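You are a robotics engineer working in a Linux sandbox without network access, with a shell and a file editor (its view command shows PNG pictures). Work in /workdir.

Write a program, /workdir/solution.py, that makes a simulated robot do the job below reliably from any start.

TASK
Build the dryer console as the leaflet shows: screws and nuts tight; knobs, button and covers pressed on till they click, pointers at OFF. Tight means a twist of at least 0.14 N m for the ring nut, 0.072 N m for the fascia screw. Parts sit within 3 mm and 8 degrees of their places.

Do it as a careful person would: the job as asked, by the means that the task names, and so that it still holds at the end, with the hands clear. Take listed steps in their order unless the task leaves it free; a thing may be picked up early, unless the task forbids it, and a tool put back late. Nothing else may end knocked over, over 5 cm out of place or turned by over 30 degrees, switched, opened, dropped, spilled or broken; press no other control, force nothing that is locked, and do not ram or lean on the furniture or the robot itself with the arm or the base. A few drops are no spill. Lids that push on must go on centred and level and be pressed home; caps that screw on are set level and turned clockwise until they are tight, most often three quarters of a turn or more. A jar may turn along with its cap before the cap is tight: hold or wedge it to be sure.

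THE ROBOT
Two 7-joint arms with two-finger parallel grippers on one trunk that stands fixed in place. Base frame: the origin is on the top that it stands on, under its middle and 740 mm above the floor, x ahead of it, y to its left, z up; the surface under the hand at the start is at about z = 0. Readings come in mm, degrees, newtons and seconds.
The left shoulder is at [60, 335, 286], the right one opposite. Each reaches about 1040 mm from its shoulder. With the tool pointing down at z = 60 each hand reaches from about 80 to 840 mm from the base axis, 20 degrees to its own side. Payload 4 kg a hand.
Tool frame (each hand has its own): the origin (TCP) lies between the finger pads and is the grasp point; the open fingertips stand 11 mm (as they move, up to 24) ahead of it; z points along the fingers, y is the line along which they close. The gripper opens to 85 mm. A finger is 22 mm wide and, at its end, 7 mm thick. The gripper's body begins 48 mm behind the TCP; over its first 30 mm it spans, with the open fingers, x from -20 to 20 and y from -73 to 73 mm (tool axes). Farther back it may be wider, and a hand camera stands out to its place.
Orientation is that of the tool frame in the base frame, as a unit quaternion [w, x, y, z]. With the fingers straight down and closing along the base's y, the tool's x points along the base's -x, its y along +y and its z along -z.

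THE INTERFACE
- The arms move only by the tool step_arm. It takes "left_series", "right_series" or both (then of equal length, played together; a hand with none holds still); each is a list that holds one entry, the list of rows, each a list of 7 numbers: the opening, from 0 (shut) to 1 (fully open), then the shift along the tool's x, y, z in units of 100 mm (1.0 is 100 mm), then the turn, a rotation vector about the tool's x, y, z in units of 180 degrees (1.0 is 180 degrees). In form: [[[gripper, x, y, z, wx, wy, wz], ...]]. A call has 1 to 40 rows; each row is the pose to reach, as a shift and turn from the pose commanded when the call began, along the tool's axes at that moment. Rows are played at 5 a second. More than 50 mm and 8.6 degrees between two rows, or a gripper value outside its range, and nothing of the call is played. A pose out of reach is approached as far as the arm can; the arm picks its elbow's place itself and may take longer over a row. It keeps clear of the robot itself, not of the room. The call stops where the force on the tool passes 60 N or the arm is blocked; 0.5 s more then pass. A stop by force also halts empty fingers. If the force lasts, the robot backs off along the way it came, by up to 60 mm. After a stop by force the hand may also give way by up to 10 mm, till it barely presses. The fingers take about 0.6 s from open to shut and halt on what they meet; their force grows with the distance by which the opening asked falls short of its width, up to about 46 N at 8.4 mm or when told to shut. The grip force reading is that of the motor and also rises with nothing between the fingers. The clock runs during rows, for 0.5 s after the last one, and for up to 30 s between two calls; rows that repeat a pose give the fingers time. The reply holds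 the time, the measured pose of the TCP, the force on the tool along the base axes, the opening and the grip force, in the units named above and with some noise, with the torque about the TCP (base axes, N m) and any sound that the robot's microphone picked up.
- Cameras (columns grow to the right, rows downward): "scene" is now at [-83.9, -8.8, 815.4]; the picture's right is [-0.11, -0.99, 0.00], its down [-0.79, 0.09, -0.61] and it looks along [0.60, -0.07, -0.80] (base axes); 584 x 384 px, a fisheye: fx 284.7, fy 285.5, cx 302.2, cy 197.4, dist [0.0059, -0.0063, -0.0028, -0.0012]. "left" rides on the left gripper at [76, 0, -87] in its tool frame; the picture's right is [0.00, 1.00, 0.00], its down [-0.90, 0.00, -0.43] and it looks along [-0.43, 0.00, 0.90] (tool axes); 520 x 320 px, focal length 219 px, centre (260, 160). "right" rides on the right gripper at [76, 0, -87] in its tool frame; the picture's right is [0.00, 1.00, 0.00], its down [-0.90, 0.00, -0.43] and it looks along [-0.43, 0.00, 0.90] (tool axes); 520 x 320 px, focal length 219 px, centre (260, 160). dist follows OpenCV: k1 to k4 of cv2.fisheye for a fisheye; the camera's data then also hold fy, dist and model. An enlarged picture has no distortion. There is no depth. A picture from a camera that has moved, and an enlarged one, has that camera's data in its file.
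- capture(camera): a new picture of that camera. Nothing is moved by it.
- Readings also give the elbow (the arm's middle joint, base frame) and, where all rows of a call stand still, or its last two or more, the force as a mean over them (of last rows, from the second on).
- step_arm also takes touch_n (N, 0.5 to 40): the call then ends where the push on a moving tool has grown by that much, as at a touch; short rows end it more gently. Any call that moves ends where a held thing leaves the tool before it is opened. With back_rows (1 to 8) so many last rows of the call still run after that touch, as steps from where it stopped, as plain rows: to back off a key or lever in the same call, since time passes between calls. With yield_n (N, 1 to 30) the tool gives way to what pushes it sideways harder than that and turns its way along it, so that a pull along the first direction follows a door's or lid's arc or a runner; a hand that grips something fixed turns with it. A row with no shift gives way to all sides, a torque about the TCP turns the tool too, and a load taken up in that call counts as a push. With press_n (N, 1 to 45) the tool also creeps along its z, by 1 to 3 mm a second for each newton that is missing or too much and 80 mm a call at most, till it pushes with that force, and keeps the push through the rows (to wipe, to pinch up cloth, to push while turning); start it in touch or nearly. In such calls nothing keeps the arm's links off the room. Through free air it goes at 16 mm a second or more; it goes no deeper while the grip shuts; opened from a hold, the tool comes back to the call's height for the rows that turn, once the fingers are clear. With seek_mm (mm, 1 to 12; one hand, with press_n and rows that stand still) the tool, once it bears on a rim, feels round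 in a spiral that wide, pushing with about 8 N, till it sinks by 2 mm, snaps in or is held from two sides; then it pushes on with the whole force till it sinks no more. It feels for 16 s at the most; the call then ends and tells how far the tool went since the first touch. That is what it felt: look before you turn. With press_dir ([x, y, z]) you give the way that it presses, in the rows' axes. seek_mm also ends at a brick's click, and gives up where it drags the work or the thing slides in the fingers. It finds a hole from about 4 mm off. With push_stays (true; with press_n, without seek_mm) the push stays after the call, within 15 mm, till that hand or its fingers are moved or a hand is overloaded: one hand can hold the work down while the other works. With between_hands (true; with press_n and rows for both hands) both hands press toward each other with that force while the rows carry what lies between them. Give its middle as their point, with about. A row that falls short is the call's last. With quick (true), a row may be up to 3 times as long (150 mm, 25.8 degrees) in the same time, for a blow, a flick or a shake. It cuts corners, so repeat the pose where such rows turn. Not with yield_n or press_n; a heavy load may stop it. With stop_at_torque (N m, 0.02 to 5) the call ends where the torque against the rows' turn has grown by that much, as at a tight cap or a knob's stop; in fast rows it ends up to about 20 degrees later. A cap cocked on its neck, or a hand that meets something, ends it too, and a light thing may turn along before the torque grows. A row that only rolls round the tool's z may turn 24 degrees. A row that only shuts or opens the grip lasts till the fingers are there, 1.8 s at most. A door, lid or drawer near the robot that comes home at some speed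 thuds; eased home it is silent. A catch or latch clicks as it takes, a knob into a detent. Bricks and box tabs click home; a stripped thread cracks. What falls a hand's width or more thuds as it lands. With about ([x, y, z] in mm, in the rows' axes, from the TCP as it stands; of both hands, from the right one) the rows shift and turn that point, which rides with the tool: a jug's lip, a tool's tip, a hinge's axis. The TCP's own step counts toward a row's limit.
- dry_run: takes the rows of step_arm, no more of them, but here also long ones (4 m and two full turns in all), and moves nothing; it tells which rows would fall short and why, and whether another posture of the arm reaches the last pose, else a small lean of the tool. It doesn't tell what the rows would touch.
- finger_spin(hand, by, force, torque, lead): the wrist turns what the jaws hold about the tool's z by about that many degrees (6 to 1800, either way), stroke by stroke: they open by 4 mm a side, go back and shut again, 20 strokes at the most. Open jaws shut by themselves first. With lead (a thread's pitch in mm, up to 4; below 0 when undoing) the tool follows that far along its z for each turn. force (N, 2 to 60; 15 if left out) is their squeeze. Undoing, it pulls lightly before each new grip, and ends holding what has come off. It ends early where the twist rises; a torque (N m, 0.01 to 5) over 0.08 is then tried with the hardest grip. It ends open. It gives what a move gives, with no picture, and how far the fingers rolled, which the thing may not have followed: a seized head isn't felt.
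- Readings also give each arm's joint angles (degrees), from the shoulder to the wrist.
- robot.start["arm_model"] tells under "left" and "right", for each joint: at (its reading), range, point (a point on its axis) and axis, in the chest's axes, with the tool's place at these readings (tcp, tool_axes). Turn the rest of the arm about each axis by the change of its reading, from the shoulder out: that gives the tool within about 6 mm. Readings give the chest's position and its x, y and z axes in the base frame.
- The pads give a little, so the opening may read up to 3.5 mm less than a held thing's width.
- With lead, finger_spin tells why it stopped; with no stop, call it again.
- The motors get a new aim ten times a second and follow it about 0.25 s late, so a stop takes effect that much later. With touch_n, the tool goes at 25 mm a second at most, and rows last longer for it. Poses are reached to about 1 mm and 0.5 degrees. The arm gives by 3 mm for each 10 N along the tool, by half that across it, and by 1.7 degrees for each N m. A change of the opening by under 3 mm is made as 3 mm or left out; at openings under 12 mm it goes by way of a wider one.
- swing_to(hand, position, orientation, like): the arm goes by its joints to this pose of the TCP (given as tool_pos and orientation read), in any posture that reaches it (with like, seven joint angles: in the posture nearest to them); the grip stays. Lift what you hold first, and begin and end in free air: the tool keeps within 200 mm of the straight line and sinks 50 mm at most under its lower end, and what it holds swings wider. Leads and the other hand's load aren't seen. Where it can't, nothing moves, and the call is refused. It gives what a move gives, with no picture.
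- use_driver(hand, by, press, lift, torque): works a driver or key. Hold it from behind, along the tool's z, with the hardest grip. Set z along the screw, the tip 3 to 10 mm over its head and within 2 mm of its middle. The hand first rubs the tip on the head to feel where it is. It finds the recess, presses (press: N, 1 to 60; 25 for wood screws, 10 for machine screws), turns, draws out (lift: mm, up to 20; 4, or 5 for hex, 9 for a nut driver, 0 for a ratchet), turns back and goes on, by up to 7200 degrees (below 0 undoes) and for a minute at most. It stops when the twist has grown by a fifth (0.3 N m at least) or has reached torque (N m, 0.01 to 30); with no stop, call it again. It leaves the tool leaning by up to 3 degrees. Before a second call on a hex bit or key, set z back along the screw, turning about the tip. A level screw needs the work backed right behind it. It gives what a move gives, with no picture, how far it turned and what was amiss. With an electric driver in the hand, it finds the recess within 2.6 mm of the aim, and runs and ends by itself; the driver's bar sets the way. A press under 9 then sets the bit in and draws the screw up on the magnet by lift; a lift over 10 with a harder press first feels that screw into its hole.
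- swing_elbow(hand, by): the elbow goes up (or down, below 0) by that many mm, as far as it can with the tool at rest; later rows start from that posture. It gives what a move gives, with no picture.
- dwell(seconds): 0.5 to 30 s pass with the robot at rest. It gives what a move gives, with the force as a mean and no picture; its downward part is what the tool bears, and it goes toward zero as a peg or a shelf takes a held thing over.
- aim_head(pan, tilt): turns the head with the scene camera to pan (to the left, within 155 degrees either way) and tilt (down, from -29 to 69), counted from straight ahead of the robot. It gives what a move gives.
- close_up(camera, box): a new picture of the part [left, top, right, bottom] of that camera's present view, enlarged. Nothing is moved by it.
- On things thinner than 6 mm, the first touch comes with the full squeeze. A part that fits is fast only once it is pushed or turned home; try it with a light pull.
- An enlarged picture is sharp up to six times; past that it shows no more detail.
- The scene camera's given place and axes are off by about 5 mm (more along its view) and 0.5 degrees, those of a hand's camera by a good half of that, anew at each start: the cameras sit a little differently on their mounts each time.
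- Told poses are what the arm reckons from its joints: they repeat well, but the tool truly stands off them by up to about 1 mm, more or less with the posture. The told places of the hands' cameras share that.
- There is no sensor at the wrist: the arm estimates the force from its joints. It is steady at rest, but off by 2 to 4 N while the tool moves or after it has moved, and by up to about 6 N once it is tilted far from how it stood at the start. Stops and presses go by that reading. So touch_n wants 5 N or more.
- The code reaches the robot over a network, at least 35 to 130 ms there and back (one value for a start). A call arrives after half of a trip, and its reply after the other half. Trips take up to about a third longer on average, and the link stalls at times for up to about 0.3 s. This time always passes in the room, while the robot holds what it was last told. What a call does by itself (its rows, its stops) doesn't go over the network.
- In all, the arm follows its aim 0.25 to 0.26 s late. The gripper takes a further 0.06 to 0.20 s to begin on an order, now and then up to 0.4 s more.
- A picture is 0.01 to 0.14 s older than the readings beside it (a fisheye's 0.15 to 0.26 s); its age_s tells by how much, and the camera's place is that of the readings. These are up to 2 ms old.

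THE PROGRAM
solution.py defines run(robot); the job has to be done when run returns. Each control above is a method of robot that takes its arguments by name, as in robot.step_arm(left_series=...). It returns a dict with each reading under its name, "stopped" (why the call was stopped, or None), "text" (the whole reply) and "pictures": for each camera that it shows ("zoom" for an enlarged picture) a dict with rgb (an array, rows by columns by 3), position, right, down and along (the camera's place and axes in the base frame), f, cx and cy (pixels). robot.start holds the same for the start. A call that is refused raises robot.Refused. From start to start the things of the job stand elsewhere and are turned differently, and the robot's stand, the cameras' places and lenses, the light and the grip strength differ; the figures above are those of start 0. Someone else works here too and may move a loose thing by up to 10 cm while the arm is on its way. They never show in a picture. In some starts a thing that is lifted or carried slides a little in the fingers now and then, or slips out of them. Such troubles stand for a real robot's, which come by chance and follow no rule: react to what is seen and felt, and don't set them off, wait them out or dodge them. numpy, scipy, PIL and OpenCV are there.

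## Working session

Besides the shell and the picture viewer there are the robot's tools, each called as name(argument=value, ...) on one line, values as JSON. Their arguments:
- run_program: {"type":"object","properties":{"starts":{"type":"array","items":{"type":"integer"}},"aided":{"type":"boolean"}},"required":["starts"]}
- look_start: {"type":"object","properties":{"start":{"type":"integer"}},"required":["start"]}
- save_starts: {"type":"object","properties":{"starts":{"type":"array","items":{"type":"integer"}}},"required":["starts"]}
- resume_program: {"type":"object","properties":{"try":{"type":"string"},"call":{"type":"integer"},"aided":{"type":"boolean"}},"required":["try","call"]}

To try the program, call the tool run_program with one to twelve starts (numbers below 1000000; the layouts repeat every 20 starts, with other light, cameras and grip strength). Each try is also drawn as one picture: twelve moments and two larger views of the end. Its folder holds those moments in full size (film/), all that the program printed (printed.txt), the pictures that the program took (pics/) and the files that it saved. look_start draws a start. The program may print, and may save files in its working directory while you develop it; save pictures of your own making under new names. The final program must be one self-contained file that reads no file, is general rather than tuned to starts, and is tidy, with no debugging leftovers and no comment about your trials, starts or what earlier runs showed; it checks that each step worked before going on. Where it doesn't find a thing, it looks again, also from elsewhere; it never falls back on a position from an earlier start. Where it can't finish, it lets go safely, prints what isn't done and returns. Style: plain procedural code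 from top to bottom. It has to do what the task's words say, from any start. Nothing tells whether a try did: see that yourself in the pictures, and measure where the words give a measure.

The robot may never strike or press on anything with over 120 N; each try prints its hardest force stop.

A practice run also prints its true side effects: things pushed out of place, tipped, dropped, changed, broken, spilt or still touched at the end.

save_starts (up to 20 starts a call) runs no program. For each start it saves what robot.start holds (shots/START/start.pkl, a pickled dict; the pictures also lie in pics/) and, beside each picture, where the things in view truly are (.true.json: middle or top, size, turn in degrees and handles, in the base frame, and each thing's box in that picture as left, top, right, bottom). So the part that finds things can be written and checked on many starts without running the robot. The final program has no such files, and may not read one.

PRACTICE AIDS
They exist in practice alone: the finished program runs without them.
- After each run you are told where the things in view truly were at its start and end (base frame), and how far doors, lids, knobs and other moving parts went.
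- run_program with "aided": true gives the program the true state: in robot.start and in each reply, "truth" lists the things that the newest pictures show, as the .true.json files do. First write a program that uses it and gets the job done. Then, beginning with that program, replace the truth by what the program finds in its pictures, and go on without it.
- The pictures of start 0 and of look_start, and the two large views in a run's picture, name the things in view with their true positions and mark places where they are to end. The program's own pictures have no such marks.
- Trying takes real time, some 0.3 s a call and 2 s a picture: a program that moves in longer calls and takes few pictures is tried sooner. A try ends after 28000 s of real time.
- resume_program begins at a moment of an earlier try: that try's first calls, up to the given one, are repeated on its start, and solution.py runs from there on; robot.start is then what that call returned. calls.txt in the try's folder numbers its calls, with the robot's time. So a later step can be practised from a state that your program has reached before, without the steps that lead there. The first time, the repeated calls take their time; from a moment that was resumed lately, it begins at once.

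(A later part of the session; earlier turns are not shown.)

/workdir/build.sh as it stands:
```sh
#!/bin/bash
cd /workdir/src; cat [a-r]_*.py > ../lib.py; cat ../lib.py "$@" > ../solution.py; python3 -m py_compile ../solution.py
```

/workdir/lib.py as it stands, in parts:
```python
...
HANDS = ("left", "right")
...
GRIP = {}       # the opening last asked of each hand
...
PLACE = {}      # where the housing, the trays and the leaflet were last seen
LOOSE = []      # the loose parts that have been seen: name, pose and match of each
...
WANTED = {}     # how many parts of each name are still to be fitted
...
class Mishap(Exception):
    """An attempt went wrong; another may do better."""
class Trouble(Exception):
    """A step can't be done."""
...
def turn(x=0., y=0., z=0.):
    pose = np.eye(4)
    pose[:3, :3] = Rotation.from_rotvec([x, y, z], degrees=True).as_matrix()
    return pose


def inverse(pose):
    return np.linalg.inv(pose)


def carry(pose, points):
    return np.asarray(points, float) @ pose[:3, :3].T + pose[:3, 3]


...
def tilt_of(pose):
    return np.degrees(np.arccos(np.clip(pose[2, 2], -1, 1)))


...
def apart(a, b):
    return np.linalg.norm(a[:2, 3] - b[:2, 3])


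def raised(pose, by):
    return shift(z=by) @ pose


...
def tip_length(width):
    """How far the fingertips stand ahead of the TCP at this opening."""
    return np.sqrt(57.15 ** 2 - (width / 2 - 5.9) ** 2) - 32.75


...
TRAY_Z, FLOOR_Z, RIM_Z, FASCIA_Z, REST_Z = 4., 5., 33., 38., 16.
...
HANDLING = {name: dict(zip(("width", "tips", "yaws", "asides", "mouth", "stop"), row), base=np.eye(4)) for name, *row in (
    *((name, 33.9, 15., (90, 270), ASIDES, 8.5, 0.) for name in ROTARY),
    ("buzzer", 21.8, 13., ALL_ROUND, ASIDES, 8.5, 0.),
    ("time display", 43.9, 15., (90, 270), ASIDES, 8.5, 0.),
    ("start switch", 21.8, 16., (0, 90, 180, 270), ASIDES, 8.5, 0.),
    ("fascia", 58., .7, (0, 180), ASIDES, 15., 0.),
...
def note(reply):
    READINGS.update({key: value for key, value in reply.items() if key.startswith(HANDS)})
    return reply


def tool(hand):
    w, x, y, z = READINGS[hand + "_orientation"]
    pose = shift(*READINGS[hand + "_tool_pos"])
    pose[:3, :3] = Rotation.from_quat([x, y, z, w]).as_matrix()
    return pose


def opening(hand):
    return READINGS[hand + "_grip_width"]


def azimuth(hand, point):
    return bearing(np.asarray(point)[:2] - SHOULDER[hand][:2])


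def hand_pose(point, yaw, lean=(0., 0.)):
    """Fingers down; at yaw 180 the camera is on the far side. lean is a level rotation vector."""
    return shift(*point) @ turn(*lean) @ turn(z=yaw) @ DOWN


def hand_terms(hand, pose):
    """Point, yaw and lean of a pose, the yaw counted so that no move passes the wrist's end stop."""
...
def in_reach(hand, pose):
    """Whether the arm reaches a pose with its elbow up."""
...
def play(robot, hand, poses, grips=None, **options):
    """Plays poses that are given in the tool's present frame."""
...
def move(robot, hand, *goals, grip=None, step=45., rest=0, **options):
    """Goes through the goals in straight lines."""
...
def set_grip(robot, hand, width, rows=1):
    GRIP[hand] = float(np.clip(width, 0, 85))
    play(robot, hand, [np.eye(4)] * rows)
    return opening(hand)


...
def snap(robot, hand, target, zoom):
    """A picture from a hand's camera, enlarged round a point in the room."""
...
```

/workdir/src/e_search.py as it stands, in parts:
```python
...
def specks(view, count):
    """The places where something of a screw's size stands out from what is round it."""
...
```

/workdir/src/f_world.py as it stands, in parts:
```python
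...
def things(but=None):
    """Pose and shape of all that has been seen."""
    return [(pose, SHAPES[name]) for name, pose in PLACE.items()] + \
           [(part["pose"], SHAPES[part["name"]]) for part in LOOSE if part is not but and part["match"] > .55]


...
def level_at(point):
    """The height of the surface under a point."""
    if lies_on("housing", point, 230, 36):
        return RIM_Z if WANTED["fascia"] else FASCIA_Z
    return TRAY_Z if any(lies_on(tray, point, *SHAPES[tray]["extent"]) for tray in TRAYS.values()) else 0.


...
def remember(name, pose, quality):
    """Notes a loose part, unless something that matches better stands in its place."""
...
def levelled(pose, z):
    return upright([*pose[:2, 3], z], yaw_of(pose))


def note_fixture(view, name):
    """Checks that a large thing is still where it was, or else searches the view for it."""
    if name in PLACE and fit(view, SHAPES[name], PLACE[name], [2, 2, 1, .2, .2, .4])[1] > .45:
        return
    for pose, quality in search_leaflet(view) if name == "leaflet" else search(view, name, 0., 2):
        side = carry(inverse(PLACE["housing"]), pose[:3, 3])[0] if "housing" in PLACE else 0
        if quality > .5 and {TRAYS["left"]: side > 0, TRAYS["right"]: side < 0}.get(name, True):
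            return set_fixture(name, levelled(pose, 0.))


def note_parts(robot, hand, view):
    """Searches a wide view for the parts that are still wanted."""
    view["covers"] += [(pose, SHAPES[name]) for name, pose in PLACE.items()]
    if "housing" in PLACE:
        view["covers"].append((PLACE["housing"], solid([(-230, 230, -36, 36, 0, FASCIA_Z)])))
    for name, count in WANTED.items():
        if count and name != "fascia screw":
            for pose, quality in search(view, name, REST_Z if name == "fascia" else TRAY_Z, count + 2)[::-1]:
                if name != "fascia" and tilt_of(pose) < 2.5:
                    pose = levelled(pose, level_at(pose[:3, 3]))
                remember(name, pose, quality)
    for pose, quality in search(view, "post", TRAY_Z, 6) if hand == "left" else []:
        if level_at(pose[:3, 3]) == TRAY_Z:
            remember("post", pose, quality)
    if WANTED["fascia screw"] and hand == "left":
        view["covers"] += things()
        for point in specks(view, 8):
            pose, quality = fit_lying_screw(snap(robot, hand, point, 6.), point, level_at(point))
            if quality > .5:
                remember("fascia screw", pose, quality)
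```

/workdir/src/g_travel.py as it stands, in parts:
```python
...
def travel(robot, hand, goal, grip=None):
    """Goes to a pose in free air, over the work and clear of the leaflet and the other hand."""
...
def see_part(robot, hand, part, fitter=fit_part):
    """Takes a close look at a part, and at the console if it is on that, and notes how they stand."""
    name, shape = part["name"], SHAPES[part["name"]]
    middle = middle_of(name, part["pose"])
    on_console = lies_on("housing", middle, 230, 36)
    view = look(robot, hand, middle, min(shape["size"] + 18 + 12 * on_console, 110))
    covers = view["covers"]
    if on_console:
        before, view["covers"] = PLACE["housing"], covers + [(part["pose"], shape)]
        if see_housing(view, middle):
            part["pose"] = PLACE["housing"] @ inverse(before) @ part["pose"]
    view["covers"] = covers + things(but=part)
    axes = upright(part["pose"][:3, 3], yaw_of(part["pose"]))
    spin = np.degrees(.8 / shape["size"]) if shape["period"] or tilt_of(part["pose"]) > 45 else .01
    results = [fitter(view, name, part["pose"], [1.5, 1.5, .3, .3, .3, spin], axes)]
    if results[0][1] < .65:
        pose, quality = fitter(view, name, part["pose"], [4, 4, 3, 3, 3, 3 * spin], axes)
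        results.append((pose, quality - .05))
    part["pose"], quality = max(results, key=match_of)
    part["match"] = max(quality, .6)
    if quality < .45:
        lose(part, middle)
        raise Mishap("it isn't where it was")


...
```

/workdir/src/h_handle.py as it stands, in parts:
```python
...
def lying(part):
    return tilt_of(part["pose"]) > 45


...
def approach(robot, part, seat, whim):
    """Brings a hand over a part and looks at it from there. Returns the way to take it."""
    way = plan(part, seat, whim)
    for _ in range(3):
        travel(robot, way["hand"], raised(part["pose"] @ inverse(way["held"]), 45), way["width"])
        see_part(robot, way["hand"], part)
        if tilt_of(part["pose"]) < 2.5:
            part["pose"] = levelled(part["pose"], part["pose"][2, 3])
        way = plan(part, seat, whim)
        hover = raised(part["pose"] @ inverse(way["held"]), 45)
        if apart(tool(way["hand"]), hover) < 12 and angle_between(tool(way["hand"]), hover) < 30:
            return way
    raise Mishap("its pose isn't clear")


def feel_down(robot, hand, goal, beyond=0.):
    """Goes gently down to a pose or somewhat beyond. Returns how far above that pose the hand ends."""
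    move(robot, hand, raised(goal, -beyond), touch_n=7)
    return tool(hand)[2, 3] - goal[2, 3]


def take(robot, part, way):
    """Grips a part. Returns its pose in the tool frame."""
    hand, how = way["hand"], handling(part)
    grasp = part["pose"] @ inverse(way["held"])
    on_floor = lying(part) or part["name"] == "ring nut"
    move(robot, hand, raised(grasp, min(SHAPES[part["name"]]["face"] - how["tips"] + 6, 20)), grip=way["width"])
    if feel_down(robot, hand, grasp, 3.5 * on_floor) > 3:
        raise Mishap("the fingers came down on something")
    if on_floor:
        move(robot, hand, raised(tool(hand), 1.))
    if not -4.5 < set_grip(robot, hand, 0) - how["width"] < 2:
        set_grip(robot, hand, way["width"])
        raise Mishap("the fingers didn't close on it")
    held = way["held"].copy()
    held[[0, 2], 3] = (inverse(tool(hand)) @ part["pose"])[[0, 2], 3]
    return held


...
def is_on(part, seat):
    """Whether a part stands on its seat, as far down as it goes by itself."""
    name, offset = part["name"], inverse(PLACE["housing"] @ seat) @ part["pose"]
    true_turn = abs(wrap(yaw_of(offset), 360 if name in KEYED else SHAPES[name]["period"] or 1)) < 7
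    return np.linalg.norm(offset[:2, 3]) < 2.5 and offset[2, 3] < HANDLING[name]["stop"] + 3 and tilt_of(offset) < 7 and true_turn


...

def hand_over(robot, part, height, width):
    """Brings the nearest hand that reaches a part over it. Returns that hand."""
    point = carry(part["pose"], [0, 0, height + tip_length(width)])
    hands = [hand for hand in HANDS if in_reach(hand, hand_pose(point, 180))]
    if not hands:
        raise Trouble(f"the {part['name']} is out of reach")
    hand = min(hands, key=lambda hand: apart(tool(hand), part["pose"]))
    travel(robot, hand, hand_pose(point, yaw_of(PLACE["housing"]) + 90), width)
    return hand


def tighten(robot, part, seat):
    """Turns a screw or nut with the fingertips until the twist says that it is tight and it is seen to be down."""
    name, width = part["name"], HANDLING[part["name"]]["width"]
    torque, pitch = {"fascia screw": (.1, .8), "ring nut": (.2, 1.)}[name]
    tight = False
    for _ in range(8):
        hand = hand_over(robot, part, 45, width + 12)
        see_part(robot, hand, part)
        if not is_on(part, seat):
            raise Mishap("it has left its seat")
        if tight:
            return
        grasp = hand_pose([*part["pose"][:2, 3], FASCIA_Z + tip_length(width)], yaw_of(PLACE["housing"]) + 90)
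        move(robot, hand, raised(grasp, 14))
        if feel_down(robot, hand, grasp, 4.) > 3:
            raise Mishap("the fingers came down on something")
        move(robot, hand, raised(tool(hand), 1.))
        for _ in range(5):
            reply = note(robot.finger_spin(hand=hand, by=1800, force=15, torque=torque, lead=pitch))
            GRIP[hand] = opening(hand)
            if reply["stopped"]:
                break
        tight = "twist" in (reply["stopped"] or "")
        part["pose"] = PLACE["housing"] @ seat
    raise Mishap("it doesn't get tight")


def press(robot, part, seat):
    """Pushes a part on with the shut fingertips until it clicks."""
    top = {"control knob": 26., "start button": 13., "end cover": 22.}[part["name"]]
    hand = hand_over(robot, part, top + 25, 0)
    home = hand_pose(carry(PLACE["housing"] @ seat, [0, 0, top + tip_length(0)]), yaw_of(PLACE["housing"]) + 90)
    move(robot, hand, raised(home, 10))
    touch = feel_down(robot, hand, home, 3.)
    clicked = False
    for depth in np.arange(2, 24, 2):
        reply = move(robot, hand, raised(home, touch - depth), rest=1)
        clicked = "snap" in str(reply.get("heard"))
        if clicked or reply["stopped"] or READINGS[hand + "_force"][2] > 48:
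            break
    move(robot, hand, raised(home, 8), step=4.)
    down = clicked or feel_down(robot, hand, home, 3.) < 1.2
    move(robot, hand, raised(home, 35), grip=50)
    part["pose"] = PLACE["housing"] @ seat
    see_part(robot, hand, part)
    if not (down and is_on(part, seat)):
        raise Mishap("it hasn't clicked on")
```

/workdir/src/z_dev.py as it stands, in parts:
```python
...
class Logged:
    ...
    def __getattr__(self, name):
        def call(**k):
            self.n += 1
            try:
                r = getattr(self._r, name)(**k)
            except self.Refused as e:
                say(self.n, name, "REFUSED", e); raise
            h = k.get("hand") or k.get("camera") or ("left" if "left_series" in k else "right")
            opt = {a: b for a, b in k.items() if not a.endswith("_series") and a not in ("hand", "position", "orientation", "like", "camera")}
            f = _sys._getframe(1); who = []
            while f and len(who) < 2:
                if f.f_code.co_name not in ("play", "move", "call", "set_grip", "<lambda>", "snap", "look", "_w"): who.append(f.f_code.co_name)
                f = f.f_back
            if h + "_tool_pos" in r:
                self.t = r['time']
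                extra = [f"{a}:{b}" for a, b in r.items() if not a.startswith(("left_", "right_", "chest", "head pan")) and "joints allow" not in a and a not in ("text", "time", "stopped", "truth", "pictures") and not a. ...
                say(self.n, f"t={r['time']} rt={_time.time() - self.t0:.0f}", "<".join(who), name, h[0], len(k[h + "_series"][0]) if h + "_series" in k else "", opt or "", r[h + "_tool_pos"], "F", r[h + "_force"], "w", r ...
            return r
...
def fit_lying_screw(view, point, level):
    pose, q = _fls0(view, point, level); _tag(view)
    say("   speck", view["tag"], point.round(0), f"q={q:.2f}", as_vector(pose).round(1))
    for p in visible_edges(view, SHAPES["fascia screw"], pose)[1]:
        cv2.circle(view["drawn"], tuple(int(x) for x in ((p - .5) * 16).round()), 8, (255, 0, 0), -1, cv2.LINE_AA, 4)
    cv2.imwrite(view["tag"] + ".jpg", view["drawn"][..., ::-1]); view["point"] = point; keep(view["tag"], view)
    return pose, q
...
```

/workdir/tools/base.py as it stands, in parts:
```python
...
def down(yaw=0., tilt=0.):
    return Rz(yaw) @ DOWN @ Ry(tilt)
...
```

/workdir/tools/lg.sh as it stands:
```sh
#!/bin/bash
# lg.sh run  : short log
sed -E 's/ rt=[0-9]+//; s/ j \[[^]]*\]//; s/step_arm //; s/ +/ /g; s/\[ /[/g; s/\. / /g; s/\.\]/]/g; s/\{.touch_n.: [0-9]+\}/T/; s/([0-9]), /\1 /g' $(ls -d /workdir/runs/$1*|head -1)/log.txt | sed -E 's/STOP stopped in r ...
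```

```bash
cd /workdir && python3 - <<'EOF'
p='src/h_handle.py'; s=open(p).read()
i=s.index('def hand_over'); j=s.index('def press')
s=s[:i]+'''def hand_over(robot, part, height, width):
    """Brings the nearest hand that reaches a part over it, with its wrist in the middle of its range. Returns that hand."""
    point = carry(part["pose"], [0, 0, height + tip_length(width)])
    hands = [hand for hand in HANDS if in_reach(hand, hand_pose(point, 180))]
    if not hands:
        raise Trouble(f"the {part['name']} is out of reach")
    hand = min(hands, key=lambda hand: apart(tool(hand), part["pose"]))
    travel(robot, hand, hand_pose(point, 180 + azimuth(hand, point)), width)
    return hand


def run_down(robot, hand, width):
    """Spins a loose screw or nut down its thread with a light grip."""
    angles = [*range(-24, -121, -24), *range(-120, 121, 24), *range(120, -1, -24)]
    grips = [width + 10] * 5 + [width - 2.5] * 11 + [width + 10] * 6
    for _ in range(8):
        play(robot, hand, [turn(z=angle) for angle in angles], grips)


def tighten(robot, part, seat):
    """Turns a screw or nut with the fingertips until the twist says that it is tight and it is seen to be down."""
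    name, width = part["name"], HANDLING[part["name"]]["width"]
    torque, pitch = {"fascia screw": (.1, .8), "ring nut": (.2, 1.)}[name]
    tight = False
    for _ in range(8):
        hand = hand_over(robot, part, 45, width + 10)
        see_part(robot, hand, part)
        if not is_on(part, seat):
            raise Mishap("it has left its seat")
        loose = (inverse(PLACE["housing"] @ seat) @ part["pose"])[2, 3] > 2.5
        if tight and not loose:
            return
        grasp = hand_pose([*part["pose"][:2, 3], FASCIA_Z + tip_length(width)], hand_terms(hand, tool(hand))[3])
        move(robot, hand, raised(grasp, 14))
        if feel_down(robot, hand, grasp, 4.) > 3:
            raise Mishap("the fingers came down on something")
        move(robot, hand, raised(tool(hand), 1.))
        if loose:
            run_down(robot, hand, width)
        for _ in range(5):
            reply = note(robot.finger_spin(hand=hand, by=720, force=15, torque=torque, lead=pitch))
            GRIP[hand] = opening(hand)
            if reply["stopped"]:
                break
        tight = "twist" in (reply["stopped"] or "")
        part["pose"] = PLACE["housing"] @ seat
    raise Mishap("it doesn't get tight")


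'''+s[j:]
s=s.replace('''            part["pose"] = levelled(part["pose"], part["pose"][2, 3])
''','''            part["pose"] = settled(part["name"], part["pose"])
''').replace('if not -4.5 < set_grip(robot, hand, 0) - how["width"] < 2:','if abs(set_grip(robot, hand, 0) - how["width"]) > 2:')
open(p,'w').write(s)

p='src/f_world.py'; s=open(p).read()
s=s.replace('''def note_fixture(view, name):''','''def settled(name, pose):
    """A pose made level, and put on what the part stands on if it is about that high."""
    level = level_at(pose[:3, 3])
    level = REST_Z if name == "fascia" and level < RIM_Z else level
    return levelled(pose, level if abs(pose[2, 3] - level) < 3.5 else pose[2, 3])


def note_fixture(view, name):''')
s=s.replace('''        view["covers"] += things()
        for point in specks(view, 8):
            pose, quality = fit_lying_screw(snap(robot, hand, point, 6.), point, level_at(point))
            if quality > .5:
                remember("fascia screw", pose, quality)
''','''        view["covers"] += things()
        for point in specks(view, 12):
            if sum(part["name"] == "fascia screw" and part["match"] > .62 for part in LOOSE) >= WANTED["fascia screw"]:
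                break
            pose, quality = fit_lying_screw(snap(robot, hand, point, 6.), point, level_at(point))
            if quality > .52:
                remember("fascia screw", pose, quality)
''')
open(p,'w').write(s)

p='src/g_travel.py'; s=open(p).read()
s=s.replace('''    spin = np.degrees(.8 / shape["size"]) if shape["period"] or tilt_of(part["pose"]) > 45 else .01
    results = [fitter(view, name, part["pose"], [1.5, 1.5, .3, .3, .3, spin], axes)]
    if results[0][1] < .65:
''','''    spin = np.degrees(.8 / shape["size"]) if shape["period"] else .01
    if lying(part):
        results = [fit_lying_screw(view, middle, level_at(middle))]
    else:
        results = [fitter(view, name, part["pose"], [1.5, 1.5, .3, .3, .3, spin], axes)]
    if results[0][1] < .65 and not lying(part):
''')
open(p,'w').write(s)

p='src/z_dev.py'; s=open(p).read()
s=s.replace('''            if h + "_tool_pos" in r:
''','''            if h + "_tool_pos" in r:
                _pickle.dump((self.n, name, h, k, {a: b for a, b in r.items() if a not in ("pictures", "truth")}), open("moves.pkl", "ab"))
''')
s=s.replace('''view["point"] = point;''','''view["point"] = point; view["level"] = level;''')
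open(p,'w').write(s)
EOF
./build.sh z_dev.py; grep -n "extent\|def level_at" src/*.py | head
```

```text
src/b_shapes.py:137:    return make_shape(edges, rims, [], z, 180., 190.) | dict(extent=(hx, hy))
src/f_world.py:25:def level_at(point):
src/f_world.py:29:    return TRAY_Z if any(lies_on(tray, point, *SHAPES[tray]["extent"]) for tray in TRAYS.values()) else 0.
```

run_program(starts=[0,1,2,3,4,5,6,7])

```text
start 0: the program ran to its end; ended at 366 s after 288 calls; force stops 0; side effects: none; picture: runs/025_start0/film.png
truly, at the start (base frame, mm): console housing middle [508.0, -134.0, 17.0], turned 99.0 degrees; timer switch middle [632.0, -508.0, 32.0], turned 96.0 degrees; heat switch middle [560.0, -515.0, 32.0], turned 96.0 degrees; signal switch middle [704.0, -500.0, 32.0], turned 96.0 degrees; buzzer middle [697.0, -415.0, 17.0], turned 96.0 degrees; time display middle [623.0, -423.0, 21.0], turned 96.0 degrees; start switch middle [554.0, -431.0, 26.0], turned 96.0 degrees; console fascia middle [673.0, -126.0, 19.0], turned 93.0 degrees; ring nut middle [628.0, 233.0, 8.0], turned 95.0 degrees; control knob middle [632.0, 177.0, 17.0], turned 95.0 degrees; ring nut middle [562.0, 228.0, 8.0], turned 95.0 degrees; control knob middle [566.0, 171.0, 17.0], turned 95.0 degrees; ring nut middle [496.0, 223.0, 8.0], turned 95.0 degrees; control knob middle [501.0, 166.0, 17.0], turned 95.0 degrees; start button middle [412.0, 203.0, 11.0], turned 38.0 degrees; fascia screw middle [304.0, 197.0, 4.0], turned -21.0 degrees
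truly, at the end (base frame, mm): console housing middle [507.0, -131.0, 17.0], turned 99.0 degrees; timer switch middle [528.0, -285.0, 33.0], turned 99.0 degrees; heat switch middle [517.0, -212.0, 33.0], turned 99.0 degrees; signal switch middle [505.0, -140.0, 33.0], turned 99.0 degrees; console fascia middle [508.0, -132.0, 36.0], turned 99.0 degrees; ring nut middle [628.0, 233.0, 8.0], turned 95.0 degrees; control knob middle [632.0, 177.0, 17.0], turned 95.0 degrees; ring nut middle [562.0, 228.0, 8.0], turned 95.0 degrees; control knob middle [566.0, 171.0, 17.0], turned 95.0 degrees; ring nut middle [496.0, 223.0, 8.0], turned 95.0 degrees; control knob middle [501.0, 166.0, 17.0], turned 95.0 degrees; start button middle [412.0, 203.0, 11.0], turned 38.0 degrees; fascia screw middle [459.0, -344.0, 4.0], turned 54.0 degrees; end cover middle [475.0, -522.0, 15.0], turned 96.0 degrees; fascia screw middle [496.0, -54.0, 42.0], turned 148.0 degrees; end cover middle [465.0, -438.0, 15.0], turned 96.0 degrees
fascia screw: the left hand didn't get there; trying again
fascia screw: it isn't where it was; trying again
fascia screw: it isn't where it was; trying again
fascia screw: the left hand didn't get there; trying again
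fascia screw: the left hand didn't get there; trying again
fascia screw: the left hand didn't get there; trying again
fascia screw: the left hand didn't get there; trying again
fascia screw: the left hand didn't get there; trying again
fascia screw: the left hand didn't get there; trying again
fascia screw: the left hand didn't get there; trying again
fascia screw: the left hand didn't get there; trying again
Stopped: the fascia screw can't be fitted. Not done: fascia screw, fascia screw, ring nut, ring nut, ring nut, start button, control knob, control knob, control knob, end cover, end cover.

start 1: the program ran to its end; ended at 1224 s after 588 calls; force stops 0; side effects: none; picture: runs/025_start1/film.png
truly, at the start (base frame, mm): console housing middle [502.0, -161.0, 17.0], turned 89.0 degrees; timer switch middle [593.0, -564.0, 32.0], turned 90.0 degrees; heat switch middle [521.0, -564.0, 32.0], turned 90.0 degrees; signal switch middle [665.0, -564.0, 32.0], turned 90.0 degrees; buzzer middle [668.0, -479.0, 17.0], turned 90.0 degrees; time display middle [593.0, -479.0, 21.0], turned 90.0 degrees; start switch middle [524.0, -479.0, 26.0], turned 90.0 degrees; console fascia middle [640.0, -166.0, 19.0], turned 80.0 degrees; ring nut middle [685.0, 224.0, 8.0], turned 91.0 degrees; control knob middle [686.0, 167.0, 17.0], turned 91.0 degrees; control knob middle [620.0, 166.0, 17.0], turned 91.0 degrees; ring nut middle [553.0, 222.0, 8.0], turned 91.0 degrees; control knob middle [554.0, 165.0, 17.0], turned 91.0 degrees; start button middle [445.0, 158.0, 11.0], turned -141.0 degrees; fascia screw middle [322.0, 61.0, 4.0], turned -164.0 degrees; end cover middle [435.0, -561.0, 15.0], turned 90.0 degrees
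truly, at the end (base frame, mm): console housing middle [499.0, -162.0, 17.0], turned 90.0 degrees; signal switch middle [496.0, -171.0, 33.0], turned 88.0 degrees; time display middle [497.0, -54.0, 22.0], turned 90.0 degrees; console fascia middle [499.0, -161.0, 36.0], turned 89.0 degrees; control knob middle [499.0, -244.0, 53.0], turned 92.0 degrees; control knob middle [499.0, -171.0, 53.0], turned 89.0 degrees; ring nut middle [499.0, -171.0, 42.0], turned 110.0 degrees; control knob middle [498.0, -317.0, 53.0], turned 89.0 degrees; start button middle [501.0, 6.0, 47.0], turned 77.0 degrees; end cover middle [501.0, 50.0, 37.0], turned 90.0 degrees; fascia screw middle [501.0, 50.0, 35.0], turned 34.0 degrees; knob tray middle [562.0, 229.0, 9.0], turned 90.0 degrees; teal towel middle [367.0, 409.0, 19.0], its own corners [[447.0, 426.0, 3.0], [342.0, 334.0, 4.0], [232.0, 433.0, 3.0], [432.0, 510.0, 4.0]], 31% lying open; console screwdriver middle [583.0, 287.0, 19.0], turned 180.0 degrees; fascia rest middle [640.0, -166.0, 8.0], turned 80.0 degrees; dryer console leaflet middle [240.0, -172.0, 133.0], turned 89.0 degrees
fascia screw: the left hand didn't get there; trying again
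control knob: it can't be lined up; trying again
The console is built.

start 2: the program ran to its end; ended at 1036 s after 489 calls; force stops 0; side effects: none; picture: runs/025_start2/film.png
truly, at the start (base frame, mm): console housing middle [460.0, -232.0, 17.0], turned 83.0 degrees; timer switch middle [586.0, -636.0, 32.0], turned 88.0 degrees; heat switch middle [514.0, -634.0, 32.0], turned 88.0 degrees; signal switch middle [658.0, -638.0, 32.0], turned 88.0 degrees; buzzer middle [664.0, -553.0, 17.0], turned 88.0 degrees; time display middle [589.0, -551.0, 21.0], turned 88.0 degrees; start switch middle [520.0, -549.0, 26.0], turned 88.0 degrees; console fascia middle [601.0, -232.0, 19.0], turned 88.0 degrees; ring nut middle [656.0, 127.0, 8.0], turned 92.0 degrees; control knob middle [658.0, 70.0, 17.0], turned 92.0 degrees; ring nut middle [590.0, 124.0, 8.0], turned 92.0 degrees; control knob middle [592.0, 67.0, 17.0], turned 92.0 degrees; ring nut middle [524.0, 122.0, 8.0], turned 92.0 degrees; control knob middle [526.0, 65.0, 17.0], turned 92.0 degrees; start button middle [442.0, 99.0, 11.0], turned -178.0 degrees; end cover middle [428.0, -628.0, 15.0], turned 88.0 degrees
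truly, at the end (base frame, mm): console housing middle [456.0, -231.0, 17.0], turned 82.0 degrees; time display middle [468.0, -124.0, 22.0], turned 82.0 degrees; console fascia middle [455.0, -230.0, 36.0], turned 82.0 degrees; ring nut middle [445.0, -312.0, 42.0], turned 69.0 degrees; control knob middle [434.0, -384.0, 53.0], turned 82.0 degrees; ring nut middle [455.0, -240.0, 42.0], turned 27.0 degrees; control knob middle [445.0, -312.0, 53.0], turned 81.0 degrees; ring nut middle [434.0, -384.0, 42.0], turned 23.0 degrees; control knob middle [455.0, -240.0, 53.0], turned 79.0 degrees; start button middle [480.0, -65.0, 47.0], turned -154.0 degrees; end cover middle [486.0, -21.0, 37.0], turned 82.0 degrees; knob tray middle [531.0, 125.0, 9.0], turned 92.0 degrees; console screwdriver middle [549.0, 184.0, 19.0], turned -178.0 degrees; fascia rest middle [601.0, -232.0, 8.0], turned 88.0 degrees; teal towel middle [339.0, 338.0, 20.0], its own corners [[419.0, 356.0, 3.0], [315.0, 262.0, 4.0], [204.0, 361.0, 3.0], [402.0, 438.0, 5.0]], 31% lying open; dryer console leaflet middle [236.0, -323.0, 133.0], turned 92.0 degrees
The console is built.

start 3: the program ran to its end; ended at 1236 s after 635 calls; force stops 0; side effects: none; picture: runs/025_start3/film.png
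truly, at the start (base frame, mm): console housing middle [455.0, -302.0, 17.0], turned 88.0 degrees; timer switch middle [580.0, -703.0, 32.0], turned 89.0 degrees; heat switch middle [508.0, -702.0, 32.0], turned 89.0 degrees; signal switch middle [652.0, -704.0, 32.0], turned 89.0 degrees; buzzer middle [656.0, -619.0, 17.0], turned 89.0 degrees; time display middle [581.0, -618.0, 21.0], turned 89.0 degrees; start switch middle [512.0, -617.0, 26.0], turned 89.0 degrees; console fascia middle [589.0, -308.0, 19.0], turned 80.0 degrees; ring nut middle [682.0, 68.0, 8.0], turned 96.0 degrees; control knob middle [688.0, 12.0, 17.0], turned 96.0 degrees; ring nut middle [616.0, 61.0, 8.0], turned 96.0 degrees; control knob middle [622.0, 5.0, 17.0], turned 96.0 degrees; ring nut middle [551.0, 54.0, 8.0], turned 96.0 degrees; control knob middle [557.0, -2.0, 17.0], turned 96.0 degrees; start button middle [456.0, 45.0, 11.0], turned -177.0 degrees; fascia screw middle [424.0, 76.0, 8.0], turned -75.0 degrees
truly, at the end (base frame, mm): console housing middle [453.0, -298.0, 17.0], turned 88.0 degrees; signal switch middle [449.0, -306.0, 33.0], turned 86.0 degrees; time display middle [454.0, -190.0, 22.0], turned 87.0 degrees; start switch middle [460.0, -130.0, 27.0], turned 88.0 degrees; console fascia middle [452.0, -297.0, 36.0], turned 87.0 degrees; control knob middle [446.0, -452.0, 53.0], turned 88.0 degrees; control knob middle [449.0, -379.0, 53.0], turned 88.0 degrees; ring nut middle [446.0, -452.0, 42.0], turned 44.0 degrees; control knob middle [452.0, -307.0, 53.0], turned 86.0 degrees; start button middle [460.0, -130.0, 47.0], turned 139.0 degrees; fascia screw middle [462.0, -86.0, 35.0], turned 93.0 degrees; end cover middle [442.0, -601.0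, 13.0], turned 177.0 degrees; knob tray middle [557.0, 58.0, 9.0], turned 96.0 degrees; teal towel middle [381.0, 276.0, 20.0], its own corners [[461.0, 290.0, 3.0], [353.0, 201.0, 4.0], [247.0, 305.0, 3.0], [449.0, 373.0, 5.0]], 31% lying open; fascia rest middle [589.0, -308.0, 8.0], turned 80.0 degrees; console screwdriver middle [571.0, 118.0, 19.0], turned -174.0 degrees
fascia screw: it isn't where it was; trying again
fascia screw: it isn't where it was; trying again
fascia screw: it isn't where it was; trying again
end cover: the fingers came down on something; trying again
end cover: the fingers came down on something; trying again
end cover: the fingers came down on something; trying again
end cover: the fingers came down on something; trying again
end cover: the fingers came down on something; trying again
end cover: the fingers came down on something; trying again
end cover: the fingers came down on something; trying again
end cover: the fingers came down on something; trying again
end cover: the fingers came down on something; trying again
end cover: the fingers came down on something; trying again
end cover: the fingers came down on something; trying again
end cover: the fingers came down on something; trying again
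Stopped: the end cover can't be fitted. Not done: end cover, end cover.

start 4: the program ran to its end; ended at 656 s after 412 calls; force stops 0; side effects: none; picture: runs/025_start4/film.png
truly, at the start (base frame, mm): console housing middle [470.0, -258.0, 17.0], turned 80.0 degrees; timer switch middle [590.0, -651.0, 32.0], turned 90.0 degrees; heat switch middle [518.0, -651.0, 32.0], turned 90.0 degrees; signal switch middle [662.0, -651.0, 32.0], turned 90.0 degrees; buzzer middle [664.0, -566.0, 17.0], turned 90.0 degrees; time display middle [589.0, -566.0, 21.0], turned 90.0 degrees; start switch middle [520.0, -566.0, 26.0], turned 90.0 degrees; console fascia middle [671.0, -253.0, 19.0], turned 98.0 degrees; ring nut middle [671.0, 91.0, 8.0], turned 88.0 degrees; control knob middle [669.0, 34.0, 17.0], turned 88.0 degrees; ring nut middle [605.0, 93.0, 8.0], turned 88.0 degrees; control knob middle [603.0, 36.0, 17.0], turned 88.0 degrees; ring nut middle [539.0, 96.0, 8.0], turned 88.0 degrees; control knob middle [537.0, 39.0, 17.0], turned 88.0 degrees; fascia screw middle [475.0, 95.0, 8.0], turned -60.0 degrees; end cover middle [432.0, -648.0, 15.0], turned 90.0 degrees
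truly, at the end (base frame, mm): console housing middle [470.0, -257.0, 17.0], turned 80.0 degrees; timer switch middle [440.0, -410.0, 33.0], turned 80.0 degrees; heat switch middle [453.0, -338.0, 33.0], turned 81.0 degrees; time display middle [485.0, -151.0, 22.0], turned 80.0 degrees; start switch middle [498.0, -92.0, 27.0], turned 80.0 degrees; console fascia middle [469.0, -256.0, 36.0], turned 80.0 degrees; control knob middle [669.0, 34.0, 17.0], turned 88.0 degrees; control knob middle [603.0, 36.0, 17.0], turned 88.0 degrees; ring nut middle [539.0, 96.0, 8.0], turned 88.0 degrees; control knob middle [537.0, 39.0, 17.0], turned 88.0 degrees; start button middle [472.0, 59.0, 11.0], turned -81.0 degrees; fascia screw middle [434.0, -466.0, 35.0], turned -179.0 degrees; end cover middle [432.0, -648.0, 15.0], turned 90.0 degrees; end cover middle [431.0, -564.0, 15.0], turned 90.0 degrees; switch tray middle [540.0, -606.0, 6.0], turned 90.0 degrees; teal towel middle [371.0, 315.0, 20.0], its own corners [[450.0, 333.0, 3.0], [346.0, 240.0, 4.0], [235.0, 339.0, 3.0], [434.0, 415.0, 5.0]], 31% lying open
heat switch: it isn't where it was; trying again
fascia screw: it isn't where it was; trying again
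fascia screw: it isn't where it was; trying again
fascia screw: the fingers didn't close on it; trying again
fascia screw: it isn't where it was; trying again
fascia screw: the fingers didn't close on it; trying again
fascia screw: it isn't where it was; trying again
fascia screw: it isn't where it was; trying again
Stopped: no fascia screw is to be seen. Not done: fascia screw, ring nut, ring nut, ring nut, start button, control knob, control knob, control knob, end cover, end cover.

start 5: the program ran to its end; ended at 1257 s after 666 calls; force stops 0; side effects: none; picture: runs/025_start5/film.png
truly, at the start (base frame, mm): console housing middle [530.0, -212.0, 17.0], turned 85.0 degrees; timer switch middle [563.0, -616.0, 32.0], turned 88.0 degrees; heat switch middle [492.0, -614.0, 32.0], turned 88.0 degrees; signal switch middle [635.0, -618.0, 32.0], turned 88.0 degrees; buzzer middle [641.0, -533.0, 17.0], turned 88.0 degrees; time display middle [566.0, -531.0, 21.0], turned 88.0 degrees; start switch middle [497.0, -529.0, 26.0], turned 88.0 degrees; console fascia middle [652.0, -243.0, 19.0], turned 81.0 degrees; ring nut middle [704.0, 146.0, 8.0], turned 90.0 degrees; control knob middle [704.0, 89.0, 17.0], turned 90.0 degrees; ring nut middle [638.0, 146.0, 8.0], turned 90.0 degrees; control knob middle [638.0, 89.0, 17.0], turned 90.0 degrees; ring nut middle [572.0, 145.0, 8.0], turned 90.0 degrees; control knob middle [572.0, 88.0, 17.0], turned 90.0 degrees; start button middle [488.0, 153.0, 11.0], turned 59.0 degrees; fascia screw middle [477.0, 83.0, 8.0], turned 0.0 degrees
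truly, at the end (base frame, mm): console housing middle [527.0, -208.0, 17.0], turned 85.0 degrees; time display middle [534.0, -100.0, 22.0], turned 85.0 degrees; console fascia middle [526.0, -207.0, 36.0], turned 85.0 degrees; control knob middle [526.0, -217.0, 53.0], turned 87.0 degrees; control knob middle [519.0, -290.0, 53.0], turned 84.0 degrees; control knob middle [512.0, -363.0, 53.0], turned 84.0 degrees; start button middle [543.0, -41.0, 47.0], turned 84.0 degrees; fascia screw middle [547.0, 3.0, 35.0], turned -8.0 degrees; end cover middle [547.0, 3.0, 37.0], turned -96.0 degrees; knob tray middle [579.0, 148.0, 9.0], turned 91.0 degrees; teal towel middle [399.0, 363.0, 20.0], its own corners [[480.0, 375.0, 3.0], [369.0, 289.0, 4.0], [266.0, 396.0, 3.0], [469.0, 458.0, 5.0]], 31% lying open; console screwdriver middle [598.0, 206.0, 19.0], turned -179.0 degrees; fascia rest middle [652.0, -243.0, 8.0], turned 81.0 degrees; dryer console leaflet middle [262.0, -208.0, 133.0], turned 92.0 degrees
timer switch: it isn't where it was; trying again
fascia screw: it isn't where it was; trying again
control knob: it can't be lined up; trying again
The console is built.

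start 6: the program ran to its end; ended at 746 s after 449 calls; force stops 2, the hardest at 60 N; side effects: none; picture: runs/025_start6/film.png
truly, at the start (base frame, mm): console housing middle [503.0, -254.0, 17.0], turned 92.0 degrees; timer switch middle [599.0, -660.0, 32.0], turned 91.0 degrees; heat switch middle [527.0, -661.0, 32.0], turned 91.0 degrees; signal switch middle [671.0, -659.0, 32.0], turned 91.0 degrees; buzzer middle [673.0, -574.0, 17.0], turned 91.0 degrees; time display middle [598.0, -575.0, 21.0], turned 91.0 degrees; start switch middle [529.0, -575.0, 26.0], turned 91.0 degrees; console fascia middle [660.0, -247.0, 19.0], turned 97.0 degrees; ring nut middle [636.0, 119.0, 8.0], turned 89.0 degrees; control knob middle [635.0, 63.0, 17.0], turned 89.0 degrees; ring nut middle [570.0, 121.0, 8.0], turned 89.0 degrees; control knob middle [569.0, 64.0, 17.0], turned 89.0 degrees; ring nut middle [504.0, 122.0, 8.0], turned 89.0 degrees; control knob middle [503.0, 65.0, 17.0], turned 89.0 degrees; start button middle [440.0, 69.0, 11.0], turned 89.0 degrees; fascia screw middle [415.0, -43.0, 4.0], turned -37.0 degrees
truly, at the end (base frame, mm): console housing middle [497.0, -258.0, 17.0], turned 91.0 degrees; timer switch middle [497.0, -412.0, 33.0], turned 91.0 degrees; heat switch middle [496.0, -339.0, 33.0], turned 91.0 degrees; time display middle [493.0, -149.0, 22.0], turned 91.0 degrees; start switch middle [495.0, -90.0, 27.0], turned 91.0 degrees; console fascia middle [498.0, -256.0, 36.0], turned 91.0 degrees; control knob middle [635.0, 63.0, 17.0], turned 89.0 degrees; ring nut middle [570.0, 121.0, 8.0], turned 89.0 degrees; control knob middle [569.0, 64.0, 17.0], turned 89.0 degrees; ring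 nut middle [504.0, 122.0, 8.0], turned 89.0 degrees; control knob middle [503.0, 65.0, 17.0], turned 89.0 degrees; start button middle [440.0, 69.0, 11.0], turned 89.0 degrees; fascia screw middle [501.0, -470.0, 35.0], turned -99.0 degrees; end cover middle [441.0, -659.0, 15.0], turned 91.0 degrees; fascia screw middle [513.0, -42.0, 42.0], turned 142.0 degrees; end cover middle [409.0, -525.0, 13.0], turned 17.0 degrees
start switch: it isn't where it was; trying again
fascia screw: the fingers didn't close on it; trying again
fascia screw: the fingers didn't close on it; trying again
fascia screw: the fingers didn't close on it; trying again
fascia screw: the fingers didn't close on it; trying again
fascia screw: the fingers didn't close on it; trying again
fascia screw: the fingers didn't close on it; trying again
fascia screw: the fingers didn't close on it; trying again
fascia screw: the fingers didn't close on it; trying again
fascia screw: the fingers didn't close on it; trying again
fascia screw: it isn't where it was; trying again
Stopped: no fascia screw is to be seen. Not done: fascia screw, ring nut, ring nut, ring nut, start button, control knob, control knob, control knob, end cover, end cover.

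start 7: the program ran to its end; ended at 1109 s after 553 calls; force stops 0; side effects: none; picture: runs/025_start7/film.png
truly, at the start (base frame, mm): console housing middle [466.0, -126.0, 17.0], turned 87.0 degrees; timer switch middle [596.0, -512.0, 32.0], turned 93.0 degrees; heat switch middle [524.0, -516.0, 32.0], turned 93.0 degrees; signal switch middle [668.0, -508.0, 32.0], turned 93.0 degrees; buzzer middle [666.0, -423.0, 17.0], turned 93.0 degrees; time display middle [591.0, -427.0, 21.0], turned 93.0 degrees; start switch middle [522.0, -431.0, 26.0], turned 93.0 degrees; console fascia middle [613.0, -123.0, 19.0], turned 96.0 degrees; ring nut middle [640.0, 249.0, 8.0], turned 89.0 degrees; control knob middle [639.0, 192.0, 17.0], turned 89.0 degrees; ring nut middle [574.0, 251.0, 8.0], turned 89.0 degrees; control knob middle [573.0, 194.0, 17.0], turned 89.0 degrees; ring nut middle [508.0, 252.0, 8.0], turned 89.0 degrees; control knob middle [507.0, 195.0, 17.0], turned 89.0 degrees; start button middle [434.0, 259.0, 11.0], turned 94.0 degrees; end cover middle [438.0, -518.0, 15.0], turned 93.0 degrees
truly, at the end (base frame, mm): console housing middle [464.0, -129.0, 17.0], turned 86.0 degrees; time display middle [468.0, -22.0, 22.0], turned 86.0 degrees; console fascia middle [464.0, -128.0, 36.0], turned 86.0 degrees; ring nut middle [458.0, -211.0, 42.0], turned 81.0 degrees; control knob middle [459.0, -211.0, 53.0], turned 89.0 degrees; ring nut middle [463.0, -138.0, 42.0], turned 78.0 degrees; control knob middle [454.0, -284.0, 53.0], turned 89.0 degrees; ring nut middle [454.0, -284.0, 42.0], turned 51.0 degrees; control knob middle [463.0, -138.0, 53.0], turned 87.0 degrees; start button middle [475.0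, 38.0, 47.0], turned 105.0 degrees; fascia screw middle [478.0, 82.0, 35.0], turned 120.0 degrees; end cover middle [450.0, -341.0, 37.0], turned 86.0 degrees; end cover middle [478.0, 82.0, 37.0], turned 86.0 degrees; knob tray middle [515.0, 255.0, 9.0], turned 89.0 degrees; console screwdriver middle [536.0, 313.0, 19.0], turned 179.0 degrees; fascia rest middle [613.0, -123.0, 8.0], turned 96.0 degrees
control knob: its pose isn't clear; trying again
The console is built.
```

```bash
cd /workdir; ls runs | tail -9 | tr '\n' ' '; for k in 1 2 3 5 7; do grep -o "rt=[0-9]*" runs/025_start$k/log.txt | tail -1; done; tools/lg.sh 025_start0 250 | sed -n '/== step 7 /,$p' | grep -v SURVEY | cut -c1-220 | head -60
```

```text
024_start3 025_start0 025_start1 025_start2 025_start3 025_start4 025_start5 025_start6 025_start7 rt=4420
rt=3614
rt=4208
rt=3934
rt=4722
== step 7 fascia screw call 144 t=192.7
 plan left w 20.7 hand [292 201 25 -24 -0 -0] target [212 0 28 0 0 30] 0.1s
145 t=197.9 travel<approach l 18 [353.6 269.4 158.0] F [0.0 1.5 1.4] w 20.7 0.1 
146 t=200.5 travel<approach l 10 [292.2 200.3 70.2] F [0.4 1.8 1.8] w 20.7 0.0 
 speck v036 [302 196 4] q=0.84 [312 194.1 1.7 -11.9 -75.3 -15.3]
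 plan left w 20.7 hand [294 200 25 -18 -0 -0] target [212 0 28 0 0 30] 0.1s
148 t=201.7 take<bring l 1 [293.2 200.1 44.7] F [-0.4 0.5 1.2] w 20.7 0.1 
149 t=203.4 feel_down<take l 1 T [294.1 200.3 24.1] F [-0.9 0.8 1.9] w 20.7 0.0 TOUCH 
150 t=204.2 take<bring l 1 [294.2 200.4 25.2] F [0.4 1.5 0.5] w 20.7 0.0 
151 t=205.3 take<bring l 1 [294.1 200.4 25.1] F [0.4 1.6 0.4] w 9.2 45.7 
152 t=209.0 travel<travel r 15 [469.3 -400.5 239.8] F [0.6 -0.4 0.2] w 66.4 0.0 
153 t=213.9 travel<line_up l 20 [453.5 96.7 115.3] F [-2.3 1.1 1.5] w 9.2 46.0 
154 t=217.6 travel<line_up l 12 [462.7 90.8 115.2] F [-0.8 -0.1 2.1] w 9.2 46.3 left hand out of reach, approached as far as the arm can:row 10 (row 10: joint 4 at its end (1 is at the shoulder); short by 1.0 mm and 8.0 
155 t=221.0 travel<line_up l 2 [462.5 90.5 86.2] F [-2.1 -0.3 1.7] w 9.2 45.7 
 fit v037 fascia screw q=0.58 [474.5 76.4 63 -0.5 0.3 129.2] d [0.9 -0.2 0.1 0 0.4 0.2] 
 fit v037 housing q=0.89 [507.6 -133.4 -0.3 0 0.2 99.2] d [-0.3 -0.3 -0.6 0.1 0.1 0.1] 
157 t=222.6 feel_down<line_up l 1 T [462.6 89.8 63.9] F [-2.6 0.0 3.8] w 9.2 45.8 
 fit v038 fascia screw q=0.60 [474.1 75.9 40.7 1.4 -0.4 129.2] d [-0.1 -0.1 0.1 0 -1.2 0.2] 
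 fit v038 housing q=0.84 [507.7 -133.3 -0.7 0 0.1 99.2] d [0.1 -0.1 -0.7 0.1 -0 0 ] 
159 t=223.6 lower<bring l 1 [461.5 89.6 64.0] F [-1.5 0.6 1.3] w 9.2 46.1 
160 t=225.0 feel_down<lower l 1 T [462.2 90.2 54.0] F [-2.6 -0.2 4.6] w 8.7 46.0 TOUCH 
161 t=226.2 release<bring l 2 [462.2 90.2 54.0] F [-2.5 0.4 3.4] w 16.5 0.1 
162 t=227.9 release<bring l 2 [462.5 90.5 99.0] F [-1.9 0.6 1.0] w 16.5 0.1 
 fit v039 housing q=0.85 [507.7 -131.7 -0.5 0 0 99.2] d [1.6 -0.4 -0.5 0 -0 -0 ] 
 fit v039 fascia screw q=0.72 [473.2 77.6 32.5 0 0 129.2] d [0.5 0.6 0 -0 0 0 ] 
 plan right w 20.7 hand [473 78 64 219 0 0] target [-212 0 28 0 0 0] 0.1s
164 t=230.5 travel<travel l 22 [463.4 91.3 114.4] F [-2.0 0.4 2.3] w 16.5 0.0 left hand out of reach, approached as far as the arm can:row 2 (row 2: joint 4 at its end (1 is at the shoulder); short by 1.0 mm and 6.0 degr
165 t=231.4 travel<travel l 16 [465.9 99.0 117.1] F [-2.0 -0.9 0.2] w 16.5 0.1 left hand out of reach, approached as far as the arm can:row 1 (row 1: joint 4 at its end (1 is at the shoulder); short by 17.0 mm and 4.0 de
!! MISHAP the left hand didn't get there
 plan right w 20.7 hand [473 78 64 129 0 0] target [-212 0 28 0 0 90] 0.1s
166 t=236.6 travel<travel l 21 [468.4 478.0 239.0] F [-0.3 1.8 -0.2] w 16.5 0.1 
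167 t=240.7 travel<approach r 13 [473.2 77.7 108.7] F [1.8 -1.1 -1.3] w 20.4 0.0 
 fit v040 housing q=0.87 [507.4 -131.5 1 0.2 0.2 99.3] d [0.3 0.7 1.1 0.2 -0 0.2] 
 fit v040 fascia screw q=0.81 [473.2 77.2 34 0.2 0.1 129.3] d [-1 -0.2 -0 -0 -0 0 ] 
 plan right w 20.7 hand [473 77 65 129 0 0] target [-212 0 28 0 0 90] 0.1s
169 t=241.8 take<bring r 1 [474.0 76.7 78.3] F [-1.0 -0.7 -2.0] w 20.4 0.0 
170 t=242.9 feel_down<take r 1 T [472.9 77.1 64.8] F [-0.7 -0.9 1.5] w 20.4 0.0 
171 t=244.0 take<bring r 1 [473.0 77.1 65.2] F [-1.0 -1.7 2.2] w 8.7 46.3 
172 t=247.6 travel<line_up r 13 [539.5 -340.9 91.1] F [1.6 -0.5 0.9] w 8.7 46.0 
 fit v041 fascia screw q=0.58 [539 -340.3 59.8 -2.8 0.4 -171 ] d [0.2 -0.1 0.1 0 -1.4 0 ] 
 fit v041 housing q=0.67 [508.3 -130.9 1.4 0 0.1 99 ] d [0.5 0.2 1.5 0 0 -0.3] 
174 t=249.0 feel_down<line_up r 1 T [541.4 -340.4 75.1] F [1.3 -0.6 0.8] w 8.7 45.8 
 fit v042 fascia screw q=0.50 [542 -339.7 44 0.4 -0 -170.6] d [0 0.1 -0 0.1 0.2 0 ] 
 fit v042 housing q=0.66 [509.4 -130.6 1 -0 -0 98.6] d [0.2 0.4 1.1 -0 0 -0.4] 
176 t=249.9 lower<bring r 1 [540.6 -339.9 72.4] F [1.7 0.1 0.3] w 8.7 45.9 
177 t=251.3 feel_down<lower r 1 T [540.5 -340.6 65.6] F [-0.6 -3.1 0.6] w 8.7 45.4 TOUCH 
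178 t=252.4 release<bring r 2 [540.5 -340.8 65.5] F [-0.9 -3.2 0.6] w 16.5 0.0 
179 t=253.4 release<bring r 2 [540.7 -340.1 111.5] F [-0.4 -1.7 -1.1] w 16.5 0.0 
 fit v043 housing q=0.67 [507.5 -129.7 0.7 -0.1 -0 98.8] d [1.2 1 0.8 -0.1 0 0.2] 
 fit v043 fascia screw q=0.18 [544.9 -338.4 33.7 0 -0 -171.2] d [-5.2 -0 -0.1 -0 -0 -0 ] 
 fit v043 fascia screw q=0.05 [544.7 -351.8 32.4 -1.7 2.7 -171.2] d [-3 13.2 -1.4 -1.9 -1 0 ] W
!! MISHAP it isn't where it was
181 t=254.4 back_off<back_off r 1 [540.3 -340.0 114.4] F [0.5 -1.3 -1.8] w 16.5 0.1 
 plan left w 14.7 hand [397 145 25 108 -0 -0] target [87 0 40 0 -76 0] 0.9s
182 t=258.4 travel<approach l 11 [396.8 143.9 70.7] F [-0.1 1.2 1.4] w 13.7 0.1 
 speck v044 [396 149 4] q=0.65 [398.2 140.9 5.7 -51.2 -63.2 -65.5]
 plan left w 14.7 hand [398 144 29 102 -0 -0] target [87 0 40 0 -76 0] 0.9s
184 t=260.5 take<bring l 1 [397.7 144.1 48.3] F [-1.6 0.8 1.7] w 13.7 0.0 
185 t=262.0 feel_down<take l 1 T [397.5 144.4 28.3] F [-1.4 2.0 8.1] w 13.7 0.1 
186 t=262.7 take<bring l 1 [397.5 144.4 28.3] F [-1.4 2.0 7.7] w 13.7 0.0 
```

View /workdir/runs/025_start2/film.png

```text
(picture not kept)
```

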